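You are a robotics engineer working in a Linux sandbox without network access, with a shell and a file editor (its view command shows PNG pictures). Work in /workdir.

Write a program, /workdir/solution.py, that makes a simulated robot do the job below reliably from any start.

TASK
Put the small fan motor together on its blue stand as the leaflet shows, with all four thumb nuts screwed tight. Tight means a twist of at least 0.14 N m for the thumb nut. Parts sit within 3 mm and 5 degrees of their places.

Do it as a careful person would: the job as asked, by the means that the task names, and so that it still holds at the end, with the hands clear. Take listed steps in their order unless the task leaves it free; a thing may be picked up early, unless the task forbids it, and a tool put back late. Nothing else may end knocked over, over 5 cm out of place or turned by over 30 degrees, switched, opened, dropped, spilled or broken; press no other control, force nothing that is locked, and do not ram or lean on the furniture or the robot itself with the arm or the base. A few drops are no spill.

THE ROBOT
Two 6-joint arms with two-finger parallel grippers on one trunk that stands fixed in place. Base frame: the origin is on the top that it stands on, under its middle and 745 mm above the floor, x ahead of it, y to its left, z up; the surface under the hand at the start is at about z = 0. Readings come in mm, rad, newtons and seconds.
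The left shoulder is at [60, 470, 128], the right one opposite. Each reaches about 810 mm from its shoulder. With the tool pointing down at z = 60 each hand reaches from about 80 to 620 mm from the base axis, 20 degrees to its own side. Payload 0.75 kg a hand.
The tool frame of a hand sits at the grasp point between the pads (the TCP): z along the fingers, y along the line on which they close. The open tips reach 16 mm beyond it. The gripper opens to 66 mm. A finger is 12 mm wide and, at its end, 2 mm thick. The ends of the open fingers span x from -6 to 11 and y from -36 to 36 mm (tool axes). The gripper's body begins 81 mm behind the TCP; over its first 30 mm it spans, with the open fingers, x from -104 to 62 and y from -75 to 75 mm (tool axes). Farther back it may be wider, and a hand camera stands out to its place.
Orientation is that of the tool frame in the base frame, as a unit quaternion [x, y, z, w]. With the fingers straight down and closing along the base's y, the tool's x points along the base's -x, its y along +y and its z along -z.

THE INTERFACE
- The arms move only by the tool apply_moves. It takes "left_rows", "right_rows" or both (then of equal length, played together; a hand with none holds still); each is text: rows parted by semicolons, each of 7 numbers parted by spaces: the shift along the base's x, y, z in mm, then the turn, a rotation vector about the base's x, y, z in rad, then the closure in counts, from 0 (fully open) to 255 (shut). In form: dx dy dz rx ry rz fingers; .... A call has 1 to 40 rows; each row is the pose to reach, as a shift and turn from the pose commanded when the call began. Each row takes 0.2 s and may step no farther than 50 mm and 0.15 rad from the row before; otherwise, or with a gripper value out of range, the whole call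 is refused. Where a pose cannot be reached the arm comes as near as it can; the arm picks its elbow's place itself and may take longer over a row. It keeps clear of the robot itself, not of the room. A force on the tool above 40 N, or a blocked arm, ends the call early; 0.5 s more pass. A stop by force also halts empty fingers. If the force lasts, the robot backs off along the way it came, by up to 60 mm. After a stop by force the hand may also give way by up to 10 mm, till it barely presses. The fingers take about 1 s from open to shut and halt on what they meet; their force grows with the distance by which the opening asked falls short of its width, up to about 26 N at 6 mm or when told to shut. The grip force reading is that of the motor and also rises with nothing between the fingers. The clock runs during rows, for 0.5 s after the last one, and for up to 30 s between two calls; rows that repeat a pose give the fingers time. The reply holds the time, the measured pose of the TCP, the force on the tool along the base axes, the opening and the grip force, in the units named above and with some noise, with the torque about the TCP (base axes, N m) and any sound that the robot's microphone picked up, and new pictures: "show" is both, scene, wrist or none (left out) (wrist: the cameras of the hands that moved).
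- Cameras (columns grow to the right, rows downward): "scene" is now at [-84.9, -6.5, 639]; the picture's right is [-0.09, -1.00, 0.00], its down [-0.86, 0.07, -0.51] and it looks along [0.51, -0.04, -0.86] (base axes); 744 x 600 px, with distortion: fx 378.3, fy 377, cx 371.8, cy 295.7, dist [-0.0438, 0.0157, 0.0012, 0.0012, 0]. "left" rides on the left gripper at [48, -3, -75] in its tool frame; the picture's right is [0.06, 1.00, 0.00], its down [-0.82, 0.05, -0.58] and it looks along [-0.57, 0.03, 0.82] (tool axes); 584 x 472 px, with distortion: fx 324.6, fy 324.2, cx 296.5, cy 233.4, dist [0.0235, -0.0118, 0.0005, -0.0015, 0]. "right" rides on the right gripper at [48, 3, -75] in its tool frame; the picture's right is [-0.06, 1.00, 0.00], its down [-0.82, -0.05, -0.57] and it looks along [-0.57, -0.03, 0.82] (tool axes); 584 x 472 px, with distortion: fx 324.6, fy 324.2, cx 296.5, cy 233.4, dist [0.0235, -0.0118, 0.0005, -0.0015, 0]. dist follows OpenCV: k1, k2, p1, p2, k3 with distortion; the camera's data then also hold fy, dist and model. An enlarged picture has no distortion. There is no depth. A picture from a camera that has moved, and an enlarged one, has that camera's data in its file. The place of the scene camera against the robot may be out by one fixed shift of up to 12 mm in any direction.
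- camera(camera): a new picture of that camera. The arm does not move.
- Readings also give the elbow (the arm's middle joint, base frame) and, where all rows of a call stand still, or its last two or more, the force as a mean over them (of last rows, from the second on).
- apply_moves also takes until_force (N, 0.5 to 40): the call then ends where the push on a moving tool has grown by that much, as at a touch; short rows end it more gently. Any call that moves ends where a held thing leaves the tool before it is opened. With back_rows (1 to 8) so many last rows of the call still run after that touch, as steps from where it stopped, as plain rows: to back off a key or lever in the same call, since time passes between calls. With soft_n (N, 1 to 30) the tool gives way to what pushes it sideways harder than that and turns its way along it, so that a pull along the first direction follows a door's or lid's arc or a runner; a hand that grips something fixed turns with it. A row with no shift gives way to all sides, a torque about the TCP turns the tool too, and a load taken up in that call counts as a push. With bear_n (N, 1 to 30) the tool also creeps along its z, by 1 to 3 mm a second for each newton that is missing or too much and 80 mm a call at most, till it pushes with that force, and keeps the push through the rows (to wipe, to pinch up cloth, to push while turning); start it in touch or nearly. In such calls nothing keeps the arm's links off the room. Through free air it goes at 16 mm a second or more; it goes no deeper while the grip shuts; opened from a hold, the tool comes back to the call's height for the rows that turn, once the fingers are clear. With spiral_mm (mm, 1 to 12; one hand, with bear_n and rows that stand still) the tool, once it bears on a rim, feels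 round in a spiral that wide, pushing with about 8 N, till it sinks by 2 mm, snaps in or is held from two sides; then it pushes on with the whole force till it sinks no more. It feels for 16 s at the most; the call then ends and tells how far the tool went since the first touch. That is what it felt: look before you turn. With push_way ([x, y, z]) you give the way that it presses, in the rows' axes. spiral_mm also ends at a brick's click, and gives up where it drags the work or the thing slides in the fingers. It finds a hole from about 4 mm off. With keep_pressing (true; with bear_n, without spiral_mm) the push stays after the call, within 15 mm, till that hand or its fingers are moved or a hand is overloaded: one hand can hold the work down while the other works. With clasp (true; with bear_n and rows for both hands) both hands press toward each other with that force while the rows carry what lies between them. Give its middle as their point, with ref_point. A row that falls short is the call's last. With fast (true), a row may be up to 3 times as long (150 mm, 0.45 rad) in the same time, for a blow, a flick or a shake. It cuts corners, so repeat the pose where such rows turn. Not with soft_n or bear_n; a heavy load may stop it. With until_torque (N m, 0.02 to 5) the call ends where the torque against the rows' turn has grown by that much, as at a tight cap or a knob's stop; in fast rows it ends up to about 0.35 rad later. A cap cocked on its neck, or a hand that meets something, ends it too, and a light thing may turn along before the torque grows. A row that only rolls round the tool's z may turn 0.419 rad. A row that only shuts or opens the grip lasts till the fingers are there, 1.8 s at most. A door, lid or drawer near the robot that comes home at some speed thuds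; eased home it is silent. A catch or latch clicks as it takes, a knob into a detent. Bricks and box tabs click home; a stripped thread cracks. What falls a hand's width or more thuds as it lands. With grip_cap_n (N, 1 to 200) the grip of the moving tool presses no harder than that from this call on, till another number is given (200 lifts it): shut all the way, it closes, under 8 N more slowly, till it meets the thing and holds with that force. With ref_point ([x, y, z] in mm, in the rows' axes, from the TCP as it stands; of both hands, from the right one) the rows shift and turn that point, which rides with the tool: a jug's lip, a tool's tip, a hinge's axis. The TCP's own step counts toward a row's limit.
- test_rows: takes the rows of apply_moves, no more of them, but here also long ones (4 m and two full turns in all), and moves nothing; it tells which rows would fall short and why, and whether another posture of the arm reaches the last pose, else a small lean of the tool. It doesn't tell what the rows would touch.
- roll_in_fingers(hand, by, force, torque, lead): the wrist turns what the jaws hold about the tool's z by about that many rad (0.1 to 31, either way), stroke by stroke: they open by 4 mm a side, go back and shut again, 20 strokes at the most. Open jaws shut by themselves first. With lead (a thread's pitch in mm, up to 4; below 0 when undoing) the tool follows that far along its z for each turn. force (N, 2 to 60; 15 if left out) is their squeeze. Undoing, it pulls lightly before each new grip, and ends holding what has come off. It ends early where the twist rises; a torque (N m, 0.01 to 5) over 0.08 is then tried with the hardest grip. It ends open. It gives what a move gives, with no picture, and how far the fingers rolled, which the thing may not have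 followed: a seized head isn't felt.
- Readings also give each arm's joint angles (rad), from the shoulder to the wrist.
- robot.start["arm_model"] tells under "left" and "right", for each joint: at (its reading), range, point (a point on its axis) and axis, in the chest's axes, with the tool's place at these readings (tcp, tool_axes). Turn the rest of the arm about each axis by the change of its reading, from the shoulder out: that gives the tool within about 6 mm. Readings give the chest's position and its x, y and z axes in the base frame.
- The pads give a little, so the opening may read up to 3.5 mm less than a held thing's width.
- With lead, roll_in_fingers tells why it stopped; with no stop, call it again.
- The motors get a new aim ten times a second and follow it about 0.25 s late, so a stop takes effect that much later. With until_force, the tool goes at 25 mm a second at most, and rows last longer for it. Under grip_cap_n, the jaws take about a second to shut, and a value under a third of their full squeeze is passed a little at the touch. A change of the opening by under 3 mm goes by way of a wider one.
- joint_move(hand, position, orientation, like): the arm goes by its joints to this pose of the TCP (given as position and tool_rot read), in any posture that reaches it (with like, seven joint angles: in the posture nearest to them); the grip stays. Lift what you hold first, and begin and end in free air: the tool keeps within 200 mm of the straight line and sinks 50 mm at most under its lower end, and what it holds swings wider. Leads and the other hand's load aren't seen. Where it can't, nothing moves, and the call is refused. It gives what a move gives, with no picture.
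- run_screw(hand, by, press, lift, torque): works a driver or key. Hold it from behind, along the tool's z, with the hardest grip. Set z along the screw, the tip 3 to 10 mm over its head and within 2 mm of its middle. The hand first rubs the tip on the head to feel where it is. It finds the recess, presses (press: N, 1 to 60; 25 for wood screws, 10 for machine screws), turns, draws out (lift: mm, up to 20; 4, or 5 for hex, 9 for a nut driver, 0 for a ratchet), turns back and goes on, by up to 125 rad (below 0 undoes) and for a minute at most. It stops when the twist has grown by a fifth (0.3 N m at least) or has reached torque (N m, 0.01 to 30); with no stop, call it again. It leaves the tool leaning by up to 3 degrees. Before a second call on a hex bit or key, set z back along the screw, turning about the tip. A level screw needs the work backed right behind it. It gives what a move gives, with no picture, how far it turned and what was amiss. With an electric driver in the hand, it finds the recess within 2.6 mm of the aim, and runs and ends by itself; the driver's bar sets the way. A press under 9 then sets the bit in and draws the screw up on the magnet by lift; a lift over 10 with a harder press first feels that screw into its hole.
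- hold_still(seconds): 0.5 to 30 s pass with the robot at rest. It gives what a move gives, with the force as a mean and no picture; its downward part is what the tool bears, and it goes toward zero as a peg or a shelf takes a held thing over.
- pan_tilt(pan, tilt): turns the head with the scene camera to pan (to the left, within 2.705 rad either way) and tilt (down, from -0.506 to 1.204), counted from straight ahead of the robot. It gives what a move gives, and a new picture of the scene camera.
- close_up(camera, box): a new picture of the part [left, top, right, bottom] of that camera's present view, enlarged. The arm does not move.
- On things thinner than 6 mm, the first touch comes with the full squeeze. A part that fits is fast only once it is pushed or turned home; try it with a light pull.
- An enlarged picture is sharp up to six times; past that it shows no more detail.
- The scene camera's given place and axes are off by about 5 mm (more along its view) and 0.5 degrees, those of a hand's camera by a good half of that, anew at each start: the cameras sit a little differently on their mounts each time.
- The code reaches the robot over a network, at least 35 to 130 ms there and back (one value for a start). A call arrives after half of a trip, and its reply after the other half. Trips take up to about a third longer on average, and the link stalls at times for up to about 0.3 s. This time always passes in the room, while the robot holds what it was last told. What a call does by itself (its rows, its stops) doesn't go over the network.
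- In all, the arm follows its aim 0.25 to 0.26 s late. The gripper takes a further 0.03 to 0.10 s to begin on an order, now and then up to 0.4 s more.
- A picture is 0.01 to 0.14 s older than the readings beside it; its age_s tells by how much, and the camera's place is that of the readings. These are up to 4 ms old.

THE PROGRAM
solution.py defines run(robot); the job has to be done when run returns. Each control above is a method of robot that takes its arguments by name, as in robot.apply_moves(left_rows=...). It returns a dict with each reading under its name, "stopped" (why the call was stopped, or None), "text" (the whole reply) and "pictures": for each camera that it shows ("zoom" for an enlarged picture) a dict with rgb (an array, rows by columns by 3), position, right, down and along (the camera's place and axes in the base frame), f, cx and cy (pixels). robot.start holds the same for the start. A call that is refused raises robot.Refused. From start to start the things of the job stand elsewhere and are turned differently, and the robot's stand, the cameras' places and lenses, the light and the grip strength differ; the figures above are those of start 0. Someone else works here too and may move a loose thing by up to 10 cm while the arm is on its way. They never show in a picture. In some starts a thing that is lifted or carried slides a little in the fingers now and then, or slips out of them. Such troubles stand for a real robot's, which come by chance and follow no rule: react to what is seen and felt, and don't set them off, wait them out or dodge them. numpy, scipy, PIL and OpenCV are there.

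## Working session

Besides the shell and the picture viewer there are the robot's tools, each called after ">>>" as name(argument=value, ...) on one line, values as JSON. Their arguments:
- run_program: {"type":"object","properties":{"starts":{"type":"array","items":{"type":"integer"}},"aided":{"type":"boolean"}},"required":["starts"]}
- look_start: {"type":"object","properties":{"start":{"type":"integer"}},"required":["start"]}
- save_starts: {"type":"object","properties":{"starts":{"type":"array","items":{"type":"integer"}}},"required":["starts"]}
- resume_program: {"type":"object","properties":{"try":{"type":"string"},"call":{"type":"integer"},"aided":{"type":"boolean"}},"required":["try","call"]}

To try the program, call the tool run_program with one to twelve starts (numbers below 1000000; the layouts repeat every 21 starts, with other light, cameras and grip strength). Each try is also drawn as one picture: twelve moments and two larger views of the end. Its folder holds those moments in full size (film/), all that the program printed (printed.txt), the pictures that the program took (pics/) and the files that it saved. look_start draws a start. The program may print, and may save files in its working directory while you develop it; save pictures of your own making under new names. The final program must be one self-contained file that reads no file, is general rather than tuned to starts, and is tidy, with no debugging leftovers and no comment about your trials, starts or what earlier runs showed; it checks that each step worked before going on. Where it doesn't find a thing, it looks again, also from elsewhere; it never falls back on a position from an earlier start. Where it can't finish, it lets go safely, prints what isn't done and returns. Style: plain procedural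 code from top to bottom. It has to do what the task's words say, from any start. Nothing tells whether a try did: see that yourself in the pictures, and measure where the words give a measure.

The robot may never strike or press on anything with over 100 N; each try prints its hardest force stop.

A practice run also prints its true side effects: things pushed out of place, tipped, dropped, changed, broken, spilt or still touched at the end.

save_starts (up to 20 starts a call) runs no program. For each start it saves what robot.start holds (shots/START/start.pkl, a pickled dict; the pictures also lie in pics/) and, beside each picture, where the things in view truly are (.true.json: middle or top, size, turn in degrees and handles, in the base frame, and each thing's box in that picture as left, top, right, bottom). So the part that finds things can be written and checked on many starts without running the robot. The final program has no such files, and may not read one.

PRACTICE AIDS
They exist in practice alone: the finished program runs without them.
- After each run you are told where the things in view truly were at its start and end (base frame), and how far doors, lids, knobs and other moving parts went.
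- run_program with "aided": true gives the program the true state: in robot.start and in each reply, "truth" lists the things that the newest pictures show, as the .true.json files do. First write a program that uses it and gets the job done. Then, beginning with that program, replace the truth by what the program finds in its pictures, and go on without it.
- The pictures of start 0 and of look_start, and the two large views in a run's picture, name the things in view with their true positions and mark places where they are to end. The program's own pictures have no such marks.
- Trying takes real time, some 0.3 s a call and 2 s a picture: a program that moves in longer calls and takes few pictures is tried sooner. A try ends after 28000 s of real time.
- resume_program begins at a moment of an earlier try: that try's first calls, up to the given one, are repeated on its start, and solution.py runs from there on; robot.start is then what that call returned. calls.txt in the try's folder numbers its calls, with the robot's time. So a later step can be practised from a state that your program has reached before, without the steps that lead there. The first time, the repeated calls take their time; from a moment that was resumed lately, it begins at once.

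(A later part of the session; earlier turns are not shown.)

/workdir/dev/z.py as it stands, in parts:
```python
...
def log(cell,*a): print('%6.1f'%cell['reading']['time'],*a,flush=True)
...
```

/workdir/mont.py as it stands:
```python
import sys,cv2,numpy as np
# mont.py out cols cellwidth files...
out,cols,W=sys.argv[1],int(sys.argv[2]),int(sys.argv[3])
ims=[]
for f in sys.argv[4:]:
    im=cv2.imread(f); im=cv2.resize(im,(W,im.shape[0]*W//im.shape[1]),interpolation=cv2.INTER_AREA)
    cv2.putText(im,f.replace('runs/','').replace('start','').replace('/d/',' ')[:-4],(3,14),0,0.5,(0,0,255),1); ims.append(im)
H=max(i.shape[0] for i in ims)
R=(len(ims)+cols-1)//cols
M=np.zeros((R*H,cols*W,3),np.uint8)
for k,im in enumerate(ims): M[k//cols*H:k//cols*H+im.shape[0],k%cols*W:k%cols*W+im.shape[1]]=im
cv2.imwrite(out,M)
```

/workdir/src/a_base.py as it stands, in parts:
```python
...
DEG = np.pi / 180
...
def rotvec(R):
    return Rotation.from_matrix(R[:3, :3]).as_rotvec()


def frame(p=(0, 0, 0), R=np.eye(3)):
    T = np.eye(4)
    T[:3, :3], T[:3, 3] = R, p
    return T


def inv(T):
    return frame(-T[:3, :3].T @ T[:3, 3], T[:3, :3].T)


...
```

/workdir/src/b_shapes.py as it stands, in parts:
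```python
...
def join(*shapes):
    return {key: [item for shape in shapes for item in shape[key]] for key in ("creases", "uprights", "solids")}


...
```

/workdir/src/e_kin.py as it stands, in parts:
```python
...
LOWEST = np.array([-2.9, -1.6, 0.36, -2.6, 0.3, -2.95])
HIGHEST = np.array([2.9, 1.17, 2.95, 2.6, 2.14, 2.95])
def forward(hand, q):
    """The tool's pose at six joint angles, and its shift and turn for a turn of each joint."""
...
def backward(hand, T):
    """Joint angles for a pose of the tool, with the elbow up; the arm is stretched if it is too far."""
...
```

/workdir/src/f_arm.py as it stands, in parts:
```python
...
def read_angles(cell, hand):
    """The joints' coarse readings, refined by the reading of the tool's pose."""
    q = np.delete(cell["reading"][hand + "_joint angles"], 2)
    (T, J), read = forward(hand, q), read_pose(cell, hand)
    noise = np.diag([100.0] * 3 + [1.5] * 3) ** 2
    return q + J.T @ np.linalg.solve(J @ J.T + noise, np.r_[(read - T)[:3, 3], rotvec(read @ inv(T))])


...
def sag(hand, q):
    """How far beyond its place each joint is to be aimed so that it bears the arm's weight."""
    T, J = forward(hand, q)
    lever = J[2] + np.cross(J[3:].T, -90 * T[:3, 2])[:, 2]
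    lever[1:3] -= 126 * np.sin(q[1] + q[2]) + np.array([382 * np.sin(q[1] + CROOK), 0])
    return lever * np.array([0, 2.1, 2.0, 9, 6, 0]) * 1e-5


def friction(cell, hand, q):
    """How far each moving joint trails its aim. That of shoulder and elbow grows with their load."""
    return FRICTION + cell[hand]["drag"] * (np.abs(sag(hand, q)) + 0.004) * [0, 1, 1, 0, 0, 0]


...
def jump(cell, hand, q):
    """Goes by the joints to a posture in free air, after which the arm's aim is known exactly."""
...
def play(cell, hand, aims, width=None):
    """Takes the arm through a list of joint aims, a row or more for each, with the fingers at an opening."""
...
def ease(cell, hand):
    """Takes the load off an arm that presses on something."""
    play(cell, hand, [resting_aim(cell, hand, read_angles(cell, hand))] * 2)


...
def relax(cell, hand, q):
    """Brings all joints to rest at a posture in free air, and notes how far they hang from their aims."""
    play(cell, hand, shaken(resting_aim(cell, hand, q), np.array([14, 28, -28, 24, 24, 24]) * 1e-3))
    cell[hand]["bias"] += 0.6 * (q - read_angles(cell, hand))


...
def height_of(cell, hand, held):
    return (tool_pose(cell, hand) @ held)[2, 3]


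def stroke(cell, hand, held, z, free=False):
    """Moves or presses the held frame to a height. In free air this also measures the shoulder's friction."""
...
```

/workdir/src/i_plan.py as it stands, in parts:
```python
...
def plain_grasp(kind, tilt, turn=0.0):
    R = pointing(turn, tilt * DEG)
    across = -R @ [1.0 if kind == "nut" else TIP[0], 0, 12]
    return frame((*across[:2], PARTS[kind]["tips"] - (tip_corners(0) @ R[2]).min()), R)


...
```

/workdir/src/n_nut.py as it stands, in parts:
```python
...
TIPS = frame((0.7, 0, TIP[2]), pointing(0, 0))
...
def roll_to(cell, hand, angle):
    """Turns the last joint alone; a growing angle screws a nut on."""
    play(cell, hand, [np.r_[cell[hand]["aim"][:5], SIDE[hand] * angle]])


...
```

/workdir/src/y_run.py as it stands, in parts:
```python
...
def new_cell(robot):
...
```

```bash
cd /workdir && cat > dev/rep.py <<'E'
import sys,glob,re
for run in sorted(glob.glob('runs/%s_*'%sys.argv[1]),key=lambda r:int(r.split('start')[1])):
    L=[l.split() for l in open(run+'/printed.txt') if l.strip()]
    ent=[];tight=[];tr=[];chk=[];low=[];rel=0
    for w in L:
        if len(w)<3: continue
        if w[1]=='ENTER':
            if w[5]=='0': ent.append([w[2][:3]+w[3],0])
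            else: ent[-1][1]=int(w[5])
        if w[1]=='TIGHT': tight.append(w[4][1:])
        if w[1]=='TROUBLE': tr.append('  %s %s [%s]'%(w[0],' '.join(w[2:-1])[:75],'>'.join(w[-1].split('>')[:4]).replace('do_step>','')))
        if w[1]=='SOUND': tr.append('  '+' '.join(w))
        if w[1]=='CHECK' and float(w[3])<.5: chk.append(w[0]+w[2]+w[3][1:])
        if w[1]=='LOWERED' and int(w[6])>1: low.append(w[2]+w[6]+'/'+w[4])
        if w[1]=='relay': rel+=1
    end=[w for w in L if w[0] in('Not','The')]
    print(run[5:],' '.join(end[-1])[:22] if end else 'CRASH','| tight',*tight,'| retries',*['%s:%d'%tuple(e) for e in ent if e[1]],'| stuck',*low,'| weak',*chk,'| relays',rel)
    for t in tr[:9]: print(t)
E
python3 dev/rep.py 025
```

```text
025_start0 The motor is together  | tight .198 .198 .197 .209 | retries nut118:1 | stuck ring7/1.5 | weak EMPTY1193.5nut.05 EMPTY1981.3nut.04 EMPTY2029.1nut.05 EMPTY2045.3nut.05 EMPTY2112.1nut.05 | relays 2
  1451.5 the fingers don't get round a nut [put_on>screw>reach_back]
  1530.5 the fingers don't get round a nut [resume_nut>screw>reach_back]
  1621.6 the fingers don't get round a nut [resume_nut>screw>reach_back]
  1693.6 the fingers don't get round a nut [resume_nut>screw>reach_back]
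  1853.9 the fingers don't get round a nut [resume_nut>screw>reach_back]
  2039.2 the nut has moved [pick>reach_round>see_lying]
025_start1 The motor is together  | tight .212 .208 .207 .209 | retries bus38:4 | stuck | weak EMPTY1072.5nut.08 EMPTY1121.2nut.07 EMPTY1313.9nut.15 EMPTY1355.5nut.15 EMPTY1574.0nut.05 EMPTY1620.2nut.06 | relays 4
  532.7 no hand can take the bush [do_step]
  760.2 the motor is not where it stood [put_on>see_motor]
025_start2 Not done: stator, roto | tight | retries | stuck | weak | relays 0
  307.1 the fingers don't get round the stator [pick>reach_round]
  349.1 the stator has moved [pick>reach_round>see_lying]
  405.9 the stator has moved [pick>reach_round>see_lying]
  501.9 stopped in row 10 (left hand): the force on the tool passed its limit at 40 [pick>reach_round>stroke]
  646.0 the fingers don't get round the stator [pick>reach_round]
  668.1 the stator has moved [pick>reach_round>see_lying]
  685.9 the stator is not where it was seen [inspect]
025_start3 The motor is together  | tight .207 .200 .212 .210 | retries bus38:1 | stuck | weak EMPTY1157.9nut.06 EMPTY1522.2nut.05 EMPTY1576.9nut.05 EMPTY1590.6nut.05 EMPTY1604.2nut.05 | relays 1
  1365.7 the fingers don't get round a nut [put_on>screw>reach_back]
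  1585.0 the nut is not where it was seen [inspect]
  1598.5 the nut is not where it was seen [inspect]
025_start4 The motor is together  | tight .203 .220 .202 .200 | retries bus38:1 rin48:1 | stuck | weak EMPTY1018.4nut.03 EMPTY1072.8nut.04 EMPTY1278.4nut.04 EMPTY1325.5nut.03 EMPTY1552.9nut.06 EMPTY1594.7nut.06 | relays 4
  726.1 the motor is not where it stood [put_on>see_motor]
025_start5 Not done: spacer, bell | tight | retries bus38:7 bus38:1 sta111:1 | stuck ring7/1.4 | weak 103.0bush.11 427.4bush.16 EMPTY1118.1spacer.18 EMPTY1176.4spacer.17 | relays 1
  92.1 stopped in row 1 (right hand): the held thing left the tool; the commanded  [put_on>enter>poise]
  400.5 stopped in row 6 (left hand): the force on the tool passed its limit at 40  [put_on>enter>stroke]
  791.0 the fingers don't get round the spacer [pick>reach_round]
  827.5 the spacer has moved [pick>reach_round>see_lying]
  976.1 the fingers don't get round the spacer [pick>reach_round]
  1113.5 the fingers don't get round the spacer [pick>reach_round]
  1169.0 the spacer has moved [pick>reach_round>see_lying]
025_start6 CRASH | tight | retries | stuck | weak 114.5bush.22 | relays 0
  103.3 the bush is not properly in the fingers [put_on>enter>see_held]
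  104.4 stopped in row 1 (left hand): the held thing left the tool; the commanded p [free_hands>let_go>ease>play]
  138.2 the bush has moved [pick>reach_round>see_lying]
  152.6 row 5 steps farther than a row can; nothing moved [pick>reach_round>travel]
  152.6 row 5 steps farther than a row can; nothing moved [free_hands>let_go>ease>play]
  152.6 row 5 steps farther than a row can; nothing moved [free_hands>let_go>ease>play]
  152.6 row 5 steps farther than a row can; nothing moved [free_hands>let_go>ease>play]
  152.6 row 5 steps farther than a row can; nothing moved [free_hands>let_go>ease>play]
025_start7 The motor is together  | tight .208 .196 .209 .191 | retries bus38:1 nut118:1 | stuck | weak EMPTY1200.4nut.09 EMPTY1251.0nut.07 EMPTY1283.3nut.10 EMPTY1318.2nut.09 EMPTY1371.3nut.09 EMPTY1578.3nut.06 EMPTY1633.4nut.07 | relays 4
  716.8 stopped in row 13 (right hand): the held thing left the tool; the commanded [put_on>travel>follow]
  942.3 the nut has moved [pick>reach_round>see_lying]
  1271.6 the nut is not properly in the fingers [pick>see_held]
  1272.3 stopped in row 1 (left hand): the held thing left the tool; the commanded p [free_hands>let_go>ease>play]
  1308.2 SOUND heard: thud
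  1308.2 stopped in row 11 (left hand): the held thing left the tool; the commanded  [put_on>travel>follow]
  1812.8 the fingers don't get round a nut [put_on>screw>reach_back]
```

```bash
cd /workdir && sed -i "s/if w\[1\]=='CHECK' and/if w[1]=='CHECK' and 'EMPTY' not in w[0] and/" dev/rep.py && cat > lg <<'E'
#!/bin/bash
# lg run start from to [exclude-regex]
awk -v a=$3 -v b=$4 '$1+0>=a && $1+0<=b' runs/$1_start$2/printed.txt | grep -v -E "^ *[0-9.]+ +(${5:-zzz})" | sed -E 's/ +/ /g; s/\[ /[/g; s/bias \[[^]]*\] //' | cut -c1-${W:-130}
E
chmod +x lg; ./lg 025 0 1385 1452 "run|nut |motor"; echo; ./lg 025 0 1205 1260 | grep -E "place|poise"; ./lg 025 3 1335 1366 "run|nut |motor"; ./lg 025 3 1160 1260 | grep -E "place|poise"
```

```text
1408.2 steady 7 [0.6 0.8] [0.2 -0.1 -0.1]
1410.0 round nut short -6.7 [-0.8 -0.8]
1412.6 steady 0 [0.6 0.8] [0.2 -0.1 -0. ]
1415.2 round nut short -9.2 [-0.9 -1.1]
1419.9 steady 0 [0.4 0.6] [0.2 -0.1 0. ]
1422.5 round nut short -6.3 [-0.8 -1.4]
1434.4 steady 3 [0.3 0.6] [0.2 -0.1 0. ]
1436.2 round nut short -3.7 [-1. -1.1]
1449.8 steady 3 [0.3 0.7] [0.2 -0. 0.1]
1451.5 round nut short -3.6 [0.2 -0.6]
1451.5 TROUBLE the fingers don't get round a nut do_step>put_on>screw>reach_back
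1451.5 travel right to [250. -430. 300.] room 25 z 191

1212.7 poise short -2.4 drag 0.46 q [0.7 0.8 0.9 -0. 1.4 -1.9]
1220.8 place right (24.0, -24.0) 60 cost 33.4
1232.3 poise short 3.7 drag 0.46 q [1. 0.9 0.4 0. 1.9 -2.7]
1355.2 steady 8 [0.5 0.9] [-0.5 -0.1 -0. ]
1358.8 round nut short 10.6 [-0.4 -1. ]
1361.4 steady 0 [0.3 0.6] [-0.6 0.1 0. ]
1365.7 round nut short -7.5 [0. -0.9]
1365.7 TROUBLE the fingers don't get round a nut do_step>put_on>screw>reach_back
1365.7 travel right to [250. -430. 300.] room 28 z 205
1171.6 poise short 0.8 drag 0.71 q [0.8 -0.1 2.3 0. 0.9 -0. ]
1179.5 place right (24.0, -24.0) 165 cost 21.8
1195.5 poise short 3.5 drag 0.71 q [1. 0.9 0.4 0. 1.9 -2.7]
```

```bash
cd /workdir; for s in 0 1 3 7; do echo == $s; awk '/ place /{printf "\n%s %s%s ",$3,$4,$5} /poise/{q=$(NF-3);d=$6} /ENTER nut/{printf "q2=%s drag=%s:",q,d} /round nut/{printf " %s",$5}' runs/025_start$s/printed.txt | grep q2; done
```

```text
== 0
right (-24.0,-24.0) q2=0.6 drag=0.37: 1.0 -0.2 -2.6 -3.4 -0.2 -2.0 -1.2 -4.6 -0.2 -5.2 -0.4
left (-24.0,24.0) q2=1. drag=0.59: 1.7 -2.7 -2.5 -1.3 1.1 -0.3 0.3 -2.5 0.8 -0.3
right (24.0,-24.0) q2=0.4 drag=0.46:q2=0.4 drag=0.55: -3.6 -10.9 -7.8 -6.3 -0.6 -6.1 -8.3 -7.1 -0.0 -6.7 -9.2 -6.3 -3.7 -3.6 -4.0 -15.2 -17.8 -17.5 -5.7 -17.7 -6.3 -1.7 -16.1 -3.4 -17.0 -17.4 -9.2 4.7 3.7 -3.7 -17.3 -4.4 -6.6 -15.8 -1.6 -16.5 -11.7 -11.4 -10.4 0.3 -1.6 -12.2 -9.7 -12.7 -6.7 -10.8 -2.9 -8.5 7.7 -0.3 1.1
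left (24.0,24.0) q2=0.8 drag=0.53: -0.1 -0.5 2.1 0.7 -2.0 -5.7 -2.5 -2.3 -1.6 0.9
== 1
left (24.0,24.0) q2=1.1 drag=0.66: 0.7 -3.6 -0.9 -0.1 0.6 -1.4 -2.1 -2.2 0.9
left (-24.0,24.0) q2=1.2 drag=0.78: -1.2 -0.8 0.7 -0.0 -2.0 -0.4 -2.5 1.0
left (-24.0,-24.0) q2=1. drag=0.77: -1.7 1.5 -1.4 -4.0 0.1 -1.7 0.5 -1.3
left (24.0,-24.0) q2=0.7 drag=0.77: -5.2 -0.2 -3.0 -1.9 -0.0 1.6 1.3 0.9 -3.5 0.7
== 3
left (-24.0,24.0) q2=1. drag=0.51: -0.7 0.7 -0.6 -1.4 1.3 -0.8 -1.6
right (-24.0,-24.0) q2=0.6 drag=0.69: -5.5 -1.7 -2.6 -0.0 0.4 -4.4 0.8 -0.1 -6.4 0.8 -1.8 3.1 -1.7
right (24.0,-24.0) q2=0.4 drag=0.71: 0.9 -18.1 -1.7 -6.1 17.3 -3.2 10.6 -7.5 1.0 -1.6 0.9 -3.6 4.4 0.5 -5.2 -2.0 -1.4
left (24.0,24.0) q2=0.7 drag=0.61: 0.4 1.0 0.4 -3.1 1.4 -3.5 -1.3 0.4 -2.8 -2.1 -1.3
== 7
right (-24.0,-24.0) q2=0.7 drag=0.50: 1.4 -2.6 1.1 -1.5 -1.8 -1.8 -1.4 -2.4 -2.1 -0.3
left (-24.0,24.0) q2=1. drag=0.56: -1.5 -1.0 -0.6 2.1 -2.5 1.1 -1.7 0.7
left (24.0,24.0) q2=0.7 drag=0.74: -3.7 -1.1 0.3 -1.1 0.4 -3.9 -2.4 1.2 -0.8 0.3
right (24.0,-24.0) q2=0.4 drag=0.81:q2=0.4 drag=0.67: -11.6 -0.9 -7.0 -5.0 -18.7 -18.6 -18.3 -10.3 -8.0 -1.3 -5.2 0.6 1.1 -2.9 2.1 -6.8 -0.4 1.2
```

```bash
cd /workdir && cat build.py && cat src/e_kin.py && cat > dev/x1.py <<'E'
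exec_z=None
def run(robot):
    cell=new_cell(robot);hand='right';arm=cell[hand]
    def st(tag):
        q=read_angles(cell,hand)
        log(cell,tag,'z %.1f'%height_of(cell,hand,TIPS),'lead',(arm['aim']-q-sag(hand,q))[1:3]*1e3,'q',(q-q0)[1:3]*1e3,'Fz',cell['reading'][hand+'_wrist_force'][2])
    for q0 in (np.array([0.5,0.88,0.4,0,1.86,-2.7]),np.array([0.5,0.7,0.7,0,1.72,-2.7])):
        jump(cell,hand,q0);relax(cell,hand,q0);arm['drag']=.6;st('relaxed');print(friction(cell,hand,q0)*1e3,sag(hand,q0)*1e3,arm['bias']*1e3)
        z=height_of(cell,hand,TIPS)
        for k in range(3):
            ease(cell,hand);st('ease')
            stroke(cell,hand,TIPS,z+10);st('up')
            stroke(cell,hand,TIPS,z);st('down')
        for d in [-1]*16+[1]*16:
            a=arm['aim'].copy();a[1]+=d*.004;play(cell,hand,[a]);print(' %.1f'%(height_of(cell,hand,TIPS)-z),end='')
        print();st('steps')
    print(' '*3000)
E
cat dev/z.py dev/x1.py > /tmp/x.py; python3 build.py /tmp/x.py
```

```text
import sys,glob,re
# python3 build.py [extra dev file] ; "final" strips DEV lines
s=''.join(open(f).read() for f in sorted(glob.glob('/workdir/src/[a-y]_*.py')))
for a in sys.argv[1:]:
    if a=='final': s=''.join(l for l in s.splitlines(True) if '# DEV' not in l)
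    elif '=' in a: s+='\n'+a+'\n'
    else: s+='\n'+open(a).read()
open('/workdir/solution.py','w').write(s.rstrip()+'\n')
compile(s,'solution.py','exec')
# ---------------------------------------------------------------- the arms' geometry

SIDE = {"left": -1, "right": 1}
OTHER = {"left": "right", "right": "left"}
SHOULDER = {"left": np.array([60.0, 470, 128]), "right": np.array([60.0, -470, 128])}
UPPER_ARM, CROOK, FOREARM, HAND_LENGTH = 305.85, 0.19595, 300.0, 199.75
LOWEST = np.array([-2.9, -1.6, 0.36, -2.6, 0.3, -2.95])
HIGHEST = np.array([2.9, 1.17, 2.95, 2.6, 2.14, 2.95])


def forward(hand, q):
    """The tool's pose at six joint angles, and its shift and turn for a turn of each joint."""
    s = SIDE[hand]
    links = ((s * EZ, 0 * EZ), (EY, UPPER_ARM * np.array([np.sin(CROOK), 0, np.cos(CROOK)])), (EY, FOREARM * EZ),
             (s * EZ, 0 * EZ), (EY, HAND_LENGTH * EZ), (s * EZ, 0 * EZ))
    p, R, points, axes = SHOULDER[hand], np.eye(3), [], []
    for (axis, link), angle in zip(links, q):
        points.append(p)
        axes.append(R @ axis)
        R = R @ rot(axis * angle)
        p = p + R @ link
    return frame(p, R), np.hstack([np.cross(axes, p - np.array(points)), axes]).T


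def backward(hand, T):
    """Joint angles for a pose of the tool, with the elbow up; the arm is stretched if it is too far."""
    s = SIDE[hand]
    wrist = T[:3, 3] - HAND_LENGTH * T[:3, 2] - SHOULDER[hand]
    reach = norm(wrist)
    bearing, slope = np.arctan2(wrist[1], wrist[0]), np.arctan2(np.hypot(*wrist[:2]), wrist[2])
    a = np.arccos(np.clip((UPPER_ARM ** 2 + reach ** 2 - FOREARM ** 2) / (2 * UPPER_ARM * reach), -1, 1))
    b = np.arccos(np.clip((FOREARM ** 2 + reach ** 2 - UPPER_ARM ** 2) / (2 * FOREARM * reach), -1, 1))
    M = (rot(bearing * EZ) @ rot((slope + b) * EY)).T @ T[:3, :3]
    return np.array([s * bearing, slope - a - CROOK, a + b + CROOK, s * np.arctan2(M[1, 2], M[0, 2]),
                     np.arccos(np.clip(M[2, 2], -1, 1)), s * np.arctan2(M[2, 1], -M[2, 0])])
```

>>> run_program(starts=[0], aided=true)

```text
start 0: the program ran to its end; ended at 94 s after 89 calls; force stops 0; side effects: none; picture: runs/026_start0/film.png
truly, at the start (base frame, mm): bronze bush middle [421.0, 113.0, 16.0], turned 125.0 degrees; felt oil ring middle [482.0, 20.0, 14.0], turned -1.0 degrees; bronze bush middle [459.0, 61.0, 16.0], turned 116.0 degrees; felt oil ring middle [261.0, 268.0, 14.0], turned -3.0 degrees; copper wound stator middle [278.0, 175.0, 26.0], turned 3.0 degrees; rotor middle [178.0, -207.0, 59.0], turned 99.0 degrees; shaft spacer middle [452.0, 359.0, 5.0], turned 79.0 degrees; end bell middle [101.0, 72.0, 9.0], turned 11.0 degrees; round vented cover middle [479.0, -285.0, 19.0], turned -72.0 degrees; thumb nut middle [275.0, 90.0, 20.0], turned 87.0 degrees; thumb nut middle [489.0, -110.0, 20.0], turned 100.0 degrees; thumb nut middle [292.0, -235.0, 20.0], turned -117.0 degrees; thumb nut middle [446.0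, -29.0, 20.0], turned 162.0 degrees; motor stand middle [353.0, 20.0, 68.0], turned -90.0 degrees; motor parts board middle [363.0, 20.0, 13.0], turned -90.0 degrees; motor leaflet middle [621.0, 17.0, 133.0], turned -93.0 degrees
truly, at the end (base frame, mm): bronze bush middle [421.0, 113.0, 16.0], turned 125.0 degrees; felt oil ring middle [482.0, 20.0, 14.0], turned -1.0 degrees; bronze bush middle [459.0, 61.0, 16.0], turned 116.0 degrees; felt oil ring middle [261.0, 268.0, 14.0], turned -3.0 degrees; copper wound stator middle [278.0, 175.0, 26.0], turned 3.0 degrees; rotor middle [178.0, -207.0, 59.0], turned 99.0 degrees; shaft spacer middle [452.0, 359.0, 5.0], turned 79.0 degrees; end bell middle [101.0, 72.0, 9.0], turned 11.0 degrees; round vented cover middle [479.0, -285.0, 19.0], turned -72.0 degrees; thumb nut middle [275.0, 90.0, 20.0], turned 87.0 degrees; thumb nut middle [489.0, -110.0, 20.0], turned 100.0 degrees; thumb nut middle [292.0, -235.0, 20.0], turned -117.0 degrees; thumb nut middle [446.0, -29.0, 20.0], turned 162.0 degrees; motor leaflet middle [621.0, 17.0, 133.0], turned -93.0 degrees; yellow t-shirt middle [311.0, 558.0, 32.0], its own corners (two of the hem, then the upper outer ends) [[290.0, 615.0, 1.0], [337.0, 565.0, 1.0], [301.0, 452.0, 4.0], [275.0, 530.0, 1.0]], the middle of its top edge [278.0, 543.0, 59.0], 18% lying open; motor stand middle [353.0, 20.0, 68.0], turned -90.0 degrees
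```

```bash
cd /workdir && sed -E 's/ +/ /g' runs/026_start0/printed.txt | cut -c1-220
```

```text
 11.0 relaxed z 142.2 lead [-3.5 3.7] q [ 3.5 -3.7] Fz 0.6
[ 2.5 15.2 7.3 3. 3. 3. ] [ 0. -21.3 -8.2 -0. -0. 0. ] [ 0.1 -2.1 2.2 1.6 -0.6 0.9]
 12.0 ease z 142.3 lead [-2. 2.3] q [ 3.4 -3.8] Fz 0.4
 13.8 up z 154.2 lead [-17.6 9.9] q [-14. -11.4] Fz -1.1
 15.6 down z 138.9 lead [ 21.4 -17.8] q [-0.9 16.4] Fz -2.7
 16.6 ease z 130.7 lead [ -6.2 -18.1] q [ 3.3 36.7] Fz -0.2
 18.4 up z 157.9 lead [-14.8 -2.9] q [-37.8 21.5] Fz 0.0
 20.2 down z 143.7 lead [ 19.9 -10.9] q [-16.4 29.6] Fz 0.9
 21.1 ease z 144.2 lead [-2. 3.6] q [-16.5 28.2] Fz 1.5
 22.9 up z 153.3 lead [-11.2 -4.1] q [-36.9 35.9] Fz 2.2
 24.7 down z 144.2 lead [12.4 3.9] q [-16.4 27.9] Fz 0.6
 1.9 4.5 -8.5 -4.9 -1.9 -1.6 4.8 7.9 8.3 8.2 13.5 13.0 22.6 17.3 20.7 29.3 20.9 17.1 18.1 21.4 25.0 19.9 18.8 16.7 13.8 13.5 9.2 6.2 6.9 4.7 3.4 2.9
 50.4 steps z 145.1 lead [14.3 3.3] q [-18.3 28.5] Fz 2.0
 54.3 relaxed z 151.9 lead [-8.1 6. ] q [ 6. -3.8] Fz -1.5
[ 2.5 14.5 7.5 3. 3. 3. ] [ 0. -20.1 -8.4 -0. -0.1 0. ] [-0.1 -5.7 4.5 1.7 -1.7 0.8]
 55.2 ease z 152.0 lead [-5.6 4.6] q [ 5.8 -3.9] Fz 1.0
 57.0 up z 164.2 lead [-16.7 6.2] q [-15.9 -5.5] Fz 2.3
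 58.8 down z 151.6 lead [15.5 -6.9] q [0.2 7.6] Fz -2.2
 59.8 ease z 150.3 lead [-5.8 0.2] q [ 0.3 11.9] Fz -0.4
 61.6 up z 165.5 lead [-13.2 -0.3] q [-28.1 12.4] Fz 1.8
 63.4 down z 156.4 lead [ 23.1 -11.2] q [-17.4 23.4] Fz 1.7
 64.4 ease z 154.9 lead [-7.2 2.2] q [-15.9 25.7] Fz 2.0
 66.2 up z 160.4 lead [-18.7 -5.1] q [-30.2 33. ] Fz -1.6
 68.0 down z 153.5 lead [7.5 2.3] q [-13.2 25.6] Fz 1.7
 2.9 1.2 1.2 1.5 0.9 2.6 5.7 6.8 7.5 9.7 12.0 13.4 17.4 17.5 21.7 21.8 22.1 23.0 22.4 24.5 25.2 24.6 23.4 20.0 19.9 17.4 13.3 12.3 9.7 8.2 4.9 2.9
 93.9 steps z 154.8 lead [15.2 -7.2] q [-20.9 35.1] Fz -1.1
 
```

```bash
cd /workdir && cat > dev/x1.py <<'E'
def run(robot):
    cell=new_cell(robot);hand='right';arm=cell[hand]
    def st(): print(' %.0f,%.0f'%tuple((read_angles(cell,hand)-q0)[1:3]*1e3),end='')
    q0=np.array([0.5,0.88,0.4,0,1.86,-2.7])
    def reset(tag): jump(cell,hand,q0);arm['bias']*=0;relax(cell,hand,q0);print('\n'+tag,end='');st();print(' :',end='')
    reset('zero')
    for k in range(8): play(cell,hand,[arm['aim']]);st()
    reset('zero x4')
    for k in range(5): play(cell,hand,[arm['aim']]*4);st()
    reset('roll')
    for k in range(8): roll_to(cell,hand,-2.7+.4*(k+1));st()
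    reset('tiny')
    for k in range(8): play(cell,hand,[arm['aim']+np.array([0,(-1)**k*2e-4,0,0,0,0])]);st()
    for rep in range(2):
        reset('steps')
        for k in range(10): play(cell,hand,[arm['aim']+np.array([0,-4e-3,0,0,0,0])]);st()
    reset('steps x3')
    for k in range(10): play(cell,hand,[arm['aim']+np.array([0,-4e-3,0,0,0,0])]*3);st()
    reset('jumps');t=cell['reading']['time']
    for k in [*range(1,11),*range(9,-8,-1)]: jump(cell,hand,q0+np.array([0,-4e-3*k,0,0,0,0]));st()
    print(cell['reading']['time']-t,cell['reading']['text'][:300])
    print(' '*3000)
E
cat dev/z.py dev/x1.py > /tmp/x.py; python3 build.py /tmp/x.py
```

```text
(no output)
```

>>> run_program(starts=[0], aided=true)

```text
start 0: the program ran to its end; ended at 115 s after 105 calls; force stops 0; side effects: none; picture: runs/027_start0/film.png
truly, at the start (base frame, mm): bronze bush middle [421.0, 113.0, 16.0], turned 125.0 degrees; felt oil ring middle [482.0, 20.0, 14.0], turned -1.0 degrees; bronze bush middle [459.0, 61.0, 16.0], turned 116.0 degrees; felt oil ring middle [261.0, 268.0, 14.0], turned -3.0 degrees; copper wound stator middle [278.0, 175.0, 26.0], turned 3.0 degrees; rotor middle [178.0, -207.0, 59.0], turned 99.0 degrees; shaft spacer middle [452.0, 359.0, 5.0], turned 79.0 degrees; end bell middle [101.0, 72.0, 9.0], turned 11.0 degrees; round vented cover middle [479.0, -285.0, 19.0], turned -72.0 degrees; thumb nut middle [275.0, 90.0, 20.0], turned 87.0 degrees; thumb nut middle [489.0, -110.0, 20.0], turned 100.0 degrees; thumb nut middle [292.0, -235.0, 20.0], turned -117.0 degrees; thumb nut middle [446.0, -29.0, 20.0], turned 162.0 degrees; motor stand middle [353.0, 20.0, 68.0], turned -90.0 degrees; motor parts board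 middle [363.0, 20.0, 13.0], turned -90.0 degrees; motor leaflet middle [621.0, 17.0, 133.0], turned -93.0 degrees
truly, at the end (base frame, mm): bronze bush middle [421.0, 113.0, 16.0], turned 125.0 degrees; felt oil ring middle [482.0, 20.0, 14.0], turned -1.0 degrees; bronze bush middle [459.0, 61.0, 16.0], turned 116.0 degrees; felt oil ring middle [261.0, 268.0, 14.0], turned -3.0 degrees; copper wound stator middle [278.0, 175.0, 26.0], turned 3.0 degrees; rotor middle [178.0, -207.0, 59.0], turned 99.0 degrees; shaft spacer middle [452.0, 359.0, 5.0], turned 79.0 degrees; end bell middle [101.0, 72.0, 9.0], turned 11.0 degrees; round vented cover middle [479.0, -285.0, 19.0], turned -72.0 degrees; thumb nut middle [275.0, 90.0, 20.0], turned 87.0 degrees; thumb nut middle [489.0, -110.0, 20.0], turned 100.0 degrees; thumb nut middle [292.0, -235.0, 20.0], turned -117.0 degrees; thumb nut middle [446.0, -29.0, 20.0], turned 162.0 degrees; motor leaflet middle [622.0, 17.0, 133.0], turned -92.0 degrees; yellow t-shirt middle [311.0, 558.0, 32.0], its own corners (two of the hem, then the upper outer ends) [[290.0, 615.0, 1.0], [337.0, 565.0, 1.0], [301.0, 452.0, 4.0], [275.0, 530.0, 1.0]], the middle of its top edge [278.0, 543.0, 59.0], 18% lying open; motor stand middle [353.0, 20.0, 68.0], turned -90.0 degrees
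```

```bash
cd /workdir && sed -E 's/ +/ /g' runs/027_start0/printed.txt | cut -c1-260
```

```text
zero 6,14 : 5,16 5,16 5,16 4,17 3,17 3,16 3,15 2,15
zero x4 1,-25 : 1,-25 1,-25 1,-25 1,-25 2,-25
roll 3,-28 : 5,1 14,-2 9,-11 9,-14 8,-16 7,-37 11,-20 11,-13
tiny -2,8 : -2,12 -2,12 -3,12 -4,14 -4,14 -4,14 -4,14 -4,14
steps 3,8 : 1,-11 1,-14 2,-25 -2,2 -5,0 -9,7 -21,14 -24,-11 -26,10 -29,1
steps 8,-5 : 7,-7 7,-10 6,-12 2,0 -17,24 -18,-16 -17,-4 -22,11 -28,-11 -29,-27
steps x3 5,15 : 4,1 3,-13 -4,14 -7,-33 -5,-2 -8,-0 -10,-6 -11,-6 -22,3 -34,16
jumps 2,-2 : 0,-2 -0,-26 -4,19 -5,-9 -7,-13 -7,-16 -6,-23 -11,-13 -23,8 -25,-4 -28,5 -29,7 -29,7 -29,19 -29,11 -28,10 -28,23 -22,3 -21,26 -21,21 -11,10 -10,22 -7,28 -6,27 -2,17 -1,36 4,2521.30000000000001 time: 114.9
left_position: [250.2, 430.0, 300.4]
left_tool_rot: [-0.001, 1.0, 0.0, 0.0]
left_wrist_force: [1.1, -0.4, -0.3]
left_torque: [-0.02, 0.0, -0.03]
left_gripper_width: 65.9
left_finger_force: 0.1
left_joint angles: [0.208, -0.51, 0.0, 1.806, 0.0, 1.847, 0.209]
left_elbow: [-31.2, 488.4, 417
 
```

```bash
cd /workdir && cat > dev/x1.py <<'E'
def run(robot):
    cell=new_cell(robot);hand='right';arm=cell[hand]
    def st(): print(' %.0f,%.0f'%tuple((read_angles(cell,hand)-q0)[1:3]*1e3),end='')
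    q0=np.array([0.5,0.88,0.4,0,1.86,-2.7])
    def reset(tag): jump(cell,hand,q0);arm['bias']*=0;relax(cell,hand,q0);print('\n'+tag,end='');st();print(' :',end='')
    for mm,n in((.15,16),(.3,8),(.45,6),(.9,3),(1.4,2)):
        reset('step %.2f'%mm)
        for k in range(8): play(cell,hand,[arm['aim']+np.array([0,-mm/570*(j+1),0,0,0,0]) for j in range(n)]);st()
    reset('single .3')
    for k in range(12): play(cell,hand,[arm['aim']+np.array([0,-.3/570,0,0,0,0])]);st()
    reset('single .9')
    for k in range(10): play(cell,hand,[arm['aim']+np.array([0,-.9/570,0,0,0,0])]);st()
    for a in(.004,.015,.04):
        reset('roll %.3f'%a)
        for k in range(8): roll_to(cell,hand,-2.7+a*(k+1));st()
    print(' '*3000)
E
cat dev/z.py dev/x1.py > /tmp/x.py; python3 build.py /tmp/x.py
```

```text
(no output)
```

>>> run_program(starts=[0], aided=true)

```text
start 0: the program ran to its end; ended at 160 s after 109 calls; force stops 0; side effects: none; picture: runs/028_start0/film.png
truly, at the start (base frame, mm): bronze bush middle [421.0, 113.0, 16.0], turned 125.0 degrees; felt oil ring middle [482.0, 20.0, 14.0], turned -1.0 degrees; bronze bush middle [459.0, 61.0, 16.0], turned 116.0 degrees; felt oil ring middle [261.0, 268.0, 14.0], turned -3.0 degrees; copper wound stator middle [278.0, 175.0, 26.0], turned 3.0 degrees; rotor middle [178.0, -207.0, 59.0], turned 99.0 degrees; shaft spacer middle [452.0, 359.0, 5.0], turned 79.0 degrees; end bell middle [101.0, 72.0, 9.0], turned 11.0 degrees; round vented cover middle [479.0, -285.0, 19.0], turned -72.0 degrees; thumb nut middle [275.0, 90.0, 20.0], turned 87.0 degrees; thumb nut middle [489.0, -110.0, 20.0], turned 100.0 degrees; thumb nut middle [292.0, -235.0, 20.0], turned -117.0 degrees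; thumb nut middle [446.0, -29.0, 20.0], turned 162.0 degrees; motor stand middle [353.0, 20.0, 68.0], turned -90.0 degrees; motor parts board middle [363.0, 20.0, 13.0], turned -90.0 degrees; motor leaflet middle [621.0, 17.0, 133.0], turned -93.0 degrees
truly, at the end (base frame, mm): bronze bush middle [421.0, 113.0, 16.0], turned 125.0 degrees; felt oil ring middle [482.0, 20.0, 14.0], turned -1.0 degrees; bronze bush middle [459.0, 61.0, 16.0], turned 116.0 degrees; felt oil ring middle [261.0, 268.0, 14.0], turned -3.0 degrees; copper wound stator middle [278.0, 175.0, 26.0], turned 3.0 degrees; rotor middle [178.0, -207.0, 59.0], turned 99.0 degrees; shaft spacer middle [452.0, 359.0, 5.0], turned 79.0 degrees; end bell middle [101.0, 72.0, 9.0], turned 11.0 degrees; round vented cover middle [479.0, -285.0, 19.0], turned -72.0 degrees; thumb nut middle [275.0, 90.0, 20.0], turned 87.0 degrees; thumb nut middle [489.0, -110.0, 20.0], turned 100.0 degrees; thumb nut middle [292.0, -235.0, 20.0], turned -117.0 degrees; thumb nut middle [446.0, -29.0, 20.0], turned 162.0 degrees; motor leaflet middle [621.0, 17.0, 133.0], turned -93.0 degrees; yellow t-shirt middle [311.0, 558.0, 32.0], its own corners (two of the hem, then the upper outer ends) [[290.0, 615.0, 1.0], [337.0, 565.0, 1.0], [301.0, 452.0, 4.0], [275.0, 530.0, 1.0]], the middle of its top edge [278.0, 543.0, 59.0], 18% lying open; motor stand middle [353.0, 20.0, 68.0], turned -90.0 degrees
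```

```bash
cd /workdir && sed -E 's/ +/ /g' runs/028_start0/printed.txt | cut -c1-260
```

```text
step 0.15 -3,-13 : -0,-28 -7,-23 12,-68 -6,11 -9,-18 -23,15 -23,8 -34,27
step 0.30 2,0 : -0,-9 -0,-20 -1,5 -2,-7 -18,6 -18,12 -20,7 -22,-32
step 0.45 3,-25 : 6,-9 1,7 1,-5 -1,-13 -4,-33 -17,-2 -19,-29 -32,14
step 0.90 -2,1 : -4,-18 -2,3 -5,-9 -5,-33 -10,-13 -23,21 -24,-21 -25,-14
step 1.40 -2,15 : -3,4 -3,3 -4,-4 -7,-40 -4,-20 -7,-33 -21,2 -23,-20
single .3 -1,10 : -1,16 -2,16 -3,17 -3,17 -3,15 -3,14 -4,5 -4,5 -6,-21 -6,-21 -5,-23 -4,-23
single .9 -6,40 : -6,17 -7,-11 -7,-9 -7,-9 -6,0 -7,7 -7,5 -7,-0 -8,-4 -8,-6
roll 0.004 -2,10 : -2,12 -4,0 -4,-1 -3,-4 -4,-3 -4,-4 -2,3 -2,3
roll 0.015 0,-9 : 1,-9 1,26 -0,3 1,28 -0,10 -2,-5 -1,28 -1,3
roll 0.040 4,1 : 3,1 2,-8 3,-6 3,4 2,-3 3,15 3,14 3,13 
```

```bash
cd /workdir
./lg 025 2 185 310 "travel|STAND|SURVEY" | head -24; ./lg 025 2 410 503 "travel|STAND|SURVEY|lying"; ./lg 025 5 670 830 "travel|STAND|SURVEY|lying|shaft" | head -30
```

```text
 198.6 CHECK ring 0.64 [-0. 0.3 -0.7] lean 0.5 lacking 2
 210.6 inspect stator 0.90 [158.9 334.9 15.2] [0.5 0.3 0.5] lean 0
 210.6 PLAN stator {'hand': 'left', 'tilt': 10, 'width': 66, 'direct': np.True_} turn 270 cost 4
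 214.3 lying stator 0.84 [0.1 0.3 -0.2] [0.1 0.2 -0. ]
 221.0 poise short 0.4 drag 0.74 q [0.8 -0.6 2.8 0.1 0.7 -0.9]
 221.0 lying stator 0.79 [-0.2 -0.1 0.1] [0. 0. -0.]
 224.2 steady 1 [-0.4 0.3] [-0.1 -0.7 -0.3]
 226.1 lying stator 0.36 [2.5 2.7 -0.8] [-0.2 -1.9 -2.1]
 226.1 at grasp [4.6 2.8 1. ] depth -1.8
 230.1 poise short 0.9 drag 0.96 q [0.8 -0.6 2.8 0.1 0.7 -0.9]
 230.1 lying stator 0.78 [2.9 0.5 0.7] [0.3 1.8 0.1]
 238.5 steady 9 [-0. 1.5] [0.6 2.4 0.3]
 241.1 lying stator 0.79 [-0.1 -0.6 -0. ] [-0. 0.1 0.1]
 241.1 at grasp [14.4 -7.5 15.9] depth -19.9
 244.5 poise short 17.2 drag 1.24 q [0.8 -0.6 2.7 0.2 0.8 -1. ]
 244.5 lying stator 0.81 [2.9 -1. -0. ] [-0.1 0.1 3.2]
 270.3 steady 9 [-6.2 4.6] [0.2 0.9 -0.3]
 274.0 lying stator 0.36 [-1.7 -3.1 2.9] [-0.3 -1.1 -2. ]
 274.0 at grasp [21.7 -11.3 15.6] depth -21.6
 277.6 poise short 15.2 drag 1.60 q [0.8 -0.6 2.7 0.1 0.7 -0.9]
 277.6 lying stator 0.81 [1.2 2.4 -3. ] [0.2 1. 2.1]
 303.5 steady 9 [-6.5 5.8] [0.9 3.1 -1.5]
 307.1 lying stator 0.72 [-0.2 0.3 1.9] [1.7 -3.5 -0.2]
 307.1 at grasp [18.5 -9. 12. ] depth -17.3
 422.6 inspect stator 0.82 [146.2 363.2 15.5] [0.5 0.3 -0. ] lean 1
 422.6 PLAN stator {'hand': 'left', 'tilt': 20, 'width': 66, 'direct': np.True_} turn 180 cost 12
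 439.4 poise short 0.7 drag 0.96 q [0.7 -0.4 2.6 0.2 1.1 -2.8]
 461.3 steady 9 [28.3 7.8] [-23.9 -30.3 -1.5]
 463.9 at grasp [29.7 -11.9 15.1] depth -27.8
 471.1 poise short 2.9 drag 1.25 q [0.7 -0.4 2.6 0.2 1.1 -2.8]
 499.3 steady 9 [-271.5 8.9] [21.4 129.9 -18.8]
 501.9 TROUBLE stopped in row 10 (left hand): the force on the tool passed its limit at 40 N (the readings are from after the stop
 678.8 inspect rotor 0.64 [462.1 20. 64.8] [-0.4 -0.7 2.1] lean 0
 678.8 PLAN rotor {'hand': 'left', 'tilt': 20, 'width': 40, 'direct': np.True_} turn 315 cost 0
 687.1 poise short 1.9 drag 0.70 q [0.9 0.6 1. -0.1 1.1 0.1]
 690.2 steady 1 [-0. 0.7] [1.4 1.5 -0.1]
 692.0 at grasp [0.8 0.5 -0.5] depth 0.2
 693.7 shut 6.9 32.8
 695.3 held rotor w 6.9 0.64 0.61 0.56 0.59 [-0.8 0.1 -0.8] [-0.1 -0.9 0. ]
 695.3 place left (0, 0) 345 cost 0.0
 698.8 held rotor w 6.9 0.67 0.66 0.61 0.60 [-0.3 0. -0.3] [0. 0.5 -0. ]
 698.8 motor 0.68 [-0.1 -0.3 -1.1] [0.1 -0. 0.7]
 706.8 poise short 1.4 drag 0.79 q [0.9 0.2 1.5 0. 1. -0.2]
 706.8 motor 0.70 [-0.1 -0.2 -0.2] [0.1 0.2 0.3]
 706.8 held rotor w 6.9 0.68 0.67 0.64 0.59 [-0. 0. -0.1] [0. 0. -0.]
 716.0 steady 3 [-0.3 -0.5] [-0. 0.2 -0.4]
 717.8 ENTER rotor 54 try 0 depth 8.0 [-0.9 0.3 46. ] [0.4 -0.6] F [-1.4, 1.5, -0.9]
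 720.6 held rotor w 6.9 0.44 0.18 0.13 0.13 [0.4 -0. -0.8] [0. -0.6 -0. ]
 720.6 LOWERED rotor left 0.0 stuck 0 [0.2 -1. 34.5] [-0.1 0.6] F [-3.2, 3.3, 9.9]
 729.0 CHECK rotor 0.74 [0. 0. 1.2] lean 0.6 lacking 1
 736.3 inspect spacer 0.87 [209.6 362.4 4.5] [0.4 0.3 -0.4] lean 0
 736.3 PLAN spacer {'hand': 'left', 'tilt': 20, 'width': 32, 'direct': np.True_} turn 285 cost 7
 747.0 poise short 0.1 drag 0.67 q [0.3 -0.6 2.8 0.5 0.6 -1.4]
 752.9 steady 2 [0.1 -0.2] [-0.1 -0.2 0.3]
 755.9 at grasp [5. -4.6 5.7] depth -7.2
 759.1 poise short 6.1 drag 0.87 q [0.3 -0.6 2.8 0.5 0.6 -1.4]
 762.1 steady 1 [-0.4 -0. ] [-0.1 0.3 0.1]
 765.7 at grasp [4.7 -4.8 5.6] depth -7.1
 768.9 poise short 9.7 drag 1.13 q [0.3 -0.6 2.8 0.5 0.6 -1.4]
 777.5 steady 3 [0.3 0.6] [0. -0.7 0.7]
 781.1 at grasp [4.6 -4. 6. ] depth -7.4
 784.4 poise short 8.6 drag 1.47 q [0.3 -0.6 2.8 0.5 0.6 -1.4]
```

```bash
cd /workdir && ls runs/025_start5; grep -n -E "75[0-9]\.[0-9]" runs/025_start5/calls.txt | cut -c1-200 | head; python3 mont.py view/a.jpg 4 380 runs/025_start5/d/{0747.0,0755.9,0759.1,0765.7}_lying.jpg runs/025_start2/d/{0221.0,0226.1,0241.1,0244.5}_lying.jpg; python3 -c "
import pickle
s=pickle.load(open('shots/0/start.pkl','rb'))
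print([j['range'] for j in s['arm_model']['left']['joints']] if 'joints' in s['arm_model']['left'] else s['arm_model']['left'])" | cut -c1-600
```

```text
calls.txt
d
film
film.png
pics
printed.txt
solution.py
490:490 750.1 s apply_moves
491:491 752.9 s apply_moves
492:492 754.1 s apply_moves
493:493 755.9 s apply_moves
494:494 756.0 s close_up
495:495 757.3 s apply_moves
496:496 759.1 s apply_moves
497:497 759.2 s close_up
{'at': [0.63739, -0.12043, 0.0, 1.29399, -0.00052, 1.98234, 0.63495], 'range': [[-3.05433, 3.05433], [-1.81514, 1.22173], [0.0, 0.0], [0.03491, 3.10669], [-3.05433, 3.05433], [-1.8326, 2.19911], [-3.05433, 3.05433]], 'point': [[60.0, 470.0, -48.0], [60.0, 470.0, 0.0], [60.0, 470.0, 0.0], [78.5, 456.3, 305.0], [226.8, 346.5, 382.4], [300.9, 291.6, 421.1], [299.7, 292.6, 316.3]], 'axis': [[0.0, 0.0, -1.0], [0.5952, 0.8036, 0.0], [0.0, 0.0, 0.0], [0.5952, 0.8036, 0.0], [-0.741, 0.5488, -0.3869], [0.595, 0.8037, 0.0005], [0.0112, -0.0089, 0.9999]], 'slides': [False, False, False, False, False, Fal
```

View /workdir/view/a.jpg

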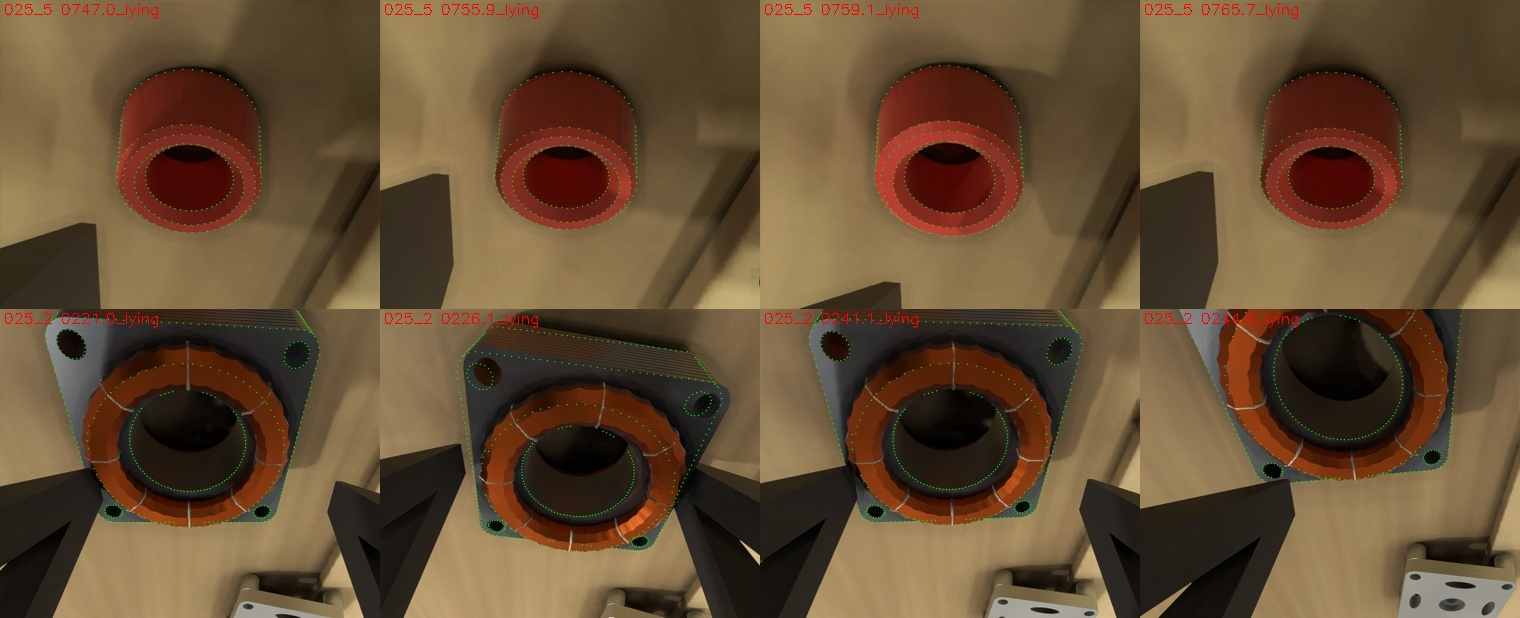

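```bash
cd /workdir && cat > dev/x1.py <<'E'
def run(robot):
    cell=new_cell(robot);hand='left';arm=cell[hand]
    jump(cell,hand,np.array([0.3,-0.4,2.2,0,1.1,0]))
    def test(q):
        start=forward(hand,arm['aim'])[0]
        rows=["%.3f %.3f %.3f %.6f %.6f %.6f 130" % (*(T - start)[:3, 3], *rotvec(T @ inv(start))) for T in (forward(hand,x)[0] for x in np.linspace(arm['aim'],q,5)[1:])]
        return robot.test_rows(left_rows='; '.join(rows))
    out=[]
    T=frame((208,365,0))@plain_grasp('spacer',20,285*DEG);r=test(backward(hand,T));print(r.keys(),r['text'])
    T=frame((300,365,0))@plain_grasp('spacer',20,285*DEG);r=test(backward(hand,T));print(r['text'])
    rng=np.random.default_rng(0)
    while len(out)<260:
        d=rng.uniform(90,240);b=rng.uniform(-1.3,0);tilt=rng.choice([-40,-20,0,10,20,35]);turn=rng.uniform(0,6.28)
        T=frame((60+d*np.cos(b),470+d*np.sin(b),rng.choice([0,10])))@plain_grasp('spacer',tilt,turn);q=backward(hand,T)
        if (q<LOWEST).any() or (q>HIGHEST).any(): continue
        out.append((d,tilt,q,T,test(q)['text']))
    pickle.dump(out,open('out.pkl','wb'))
    print(' '*3000)
E
cat dev/z.py dev/x1.py > /tmp/x.py; python3 build.py /tmp/x.py
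```

```text
(no output)
```

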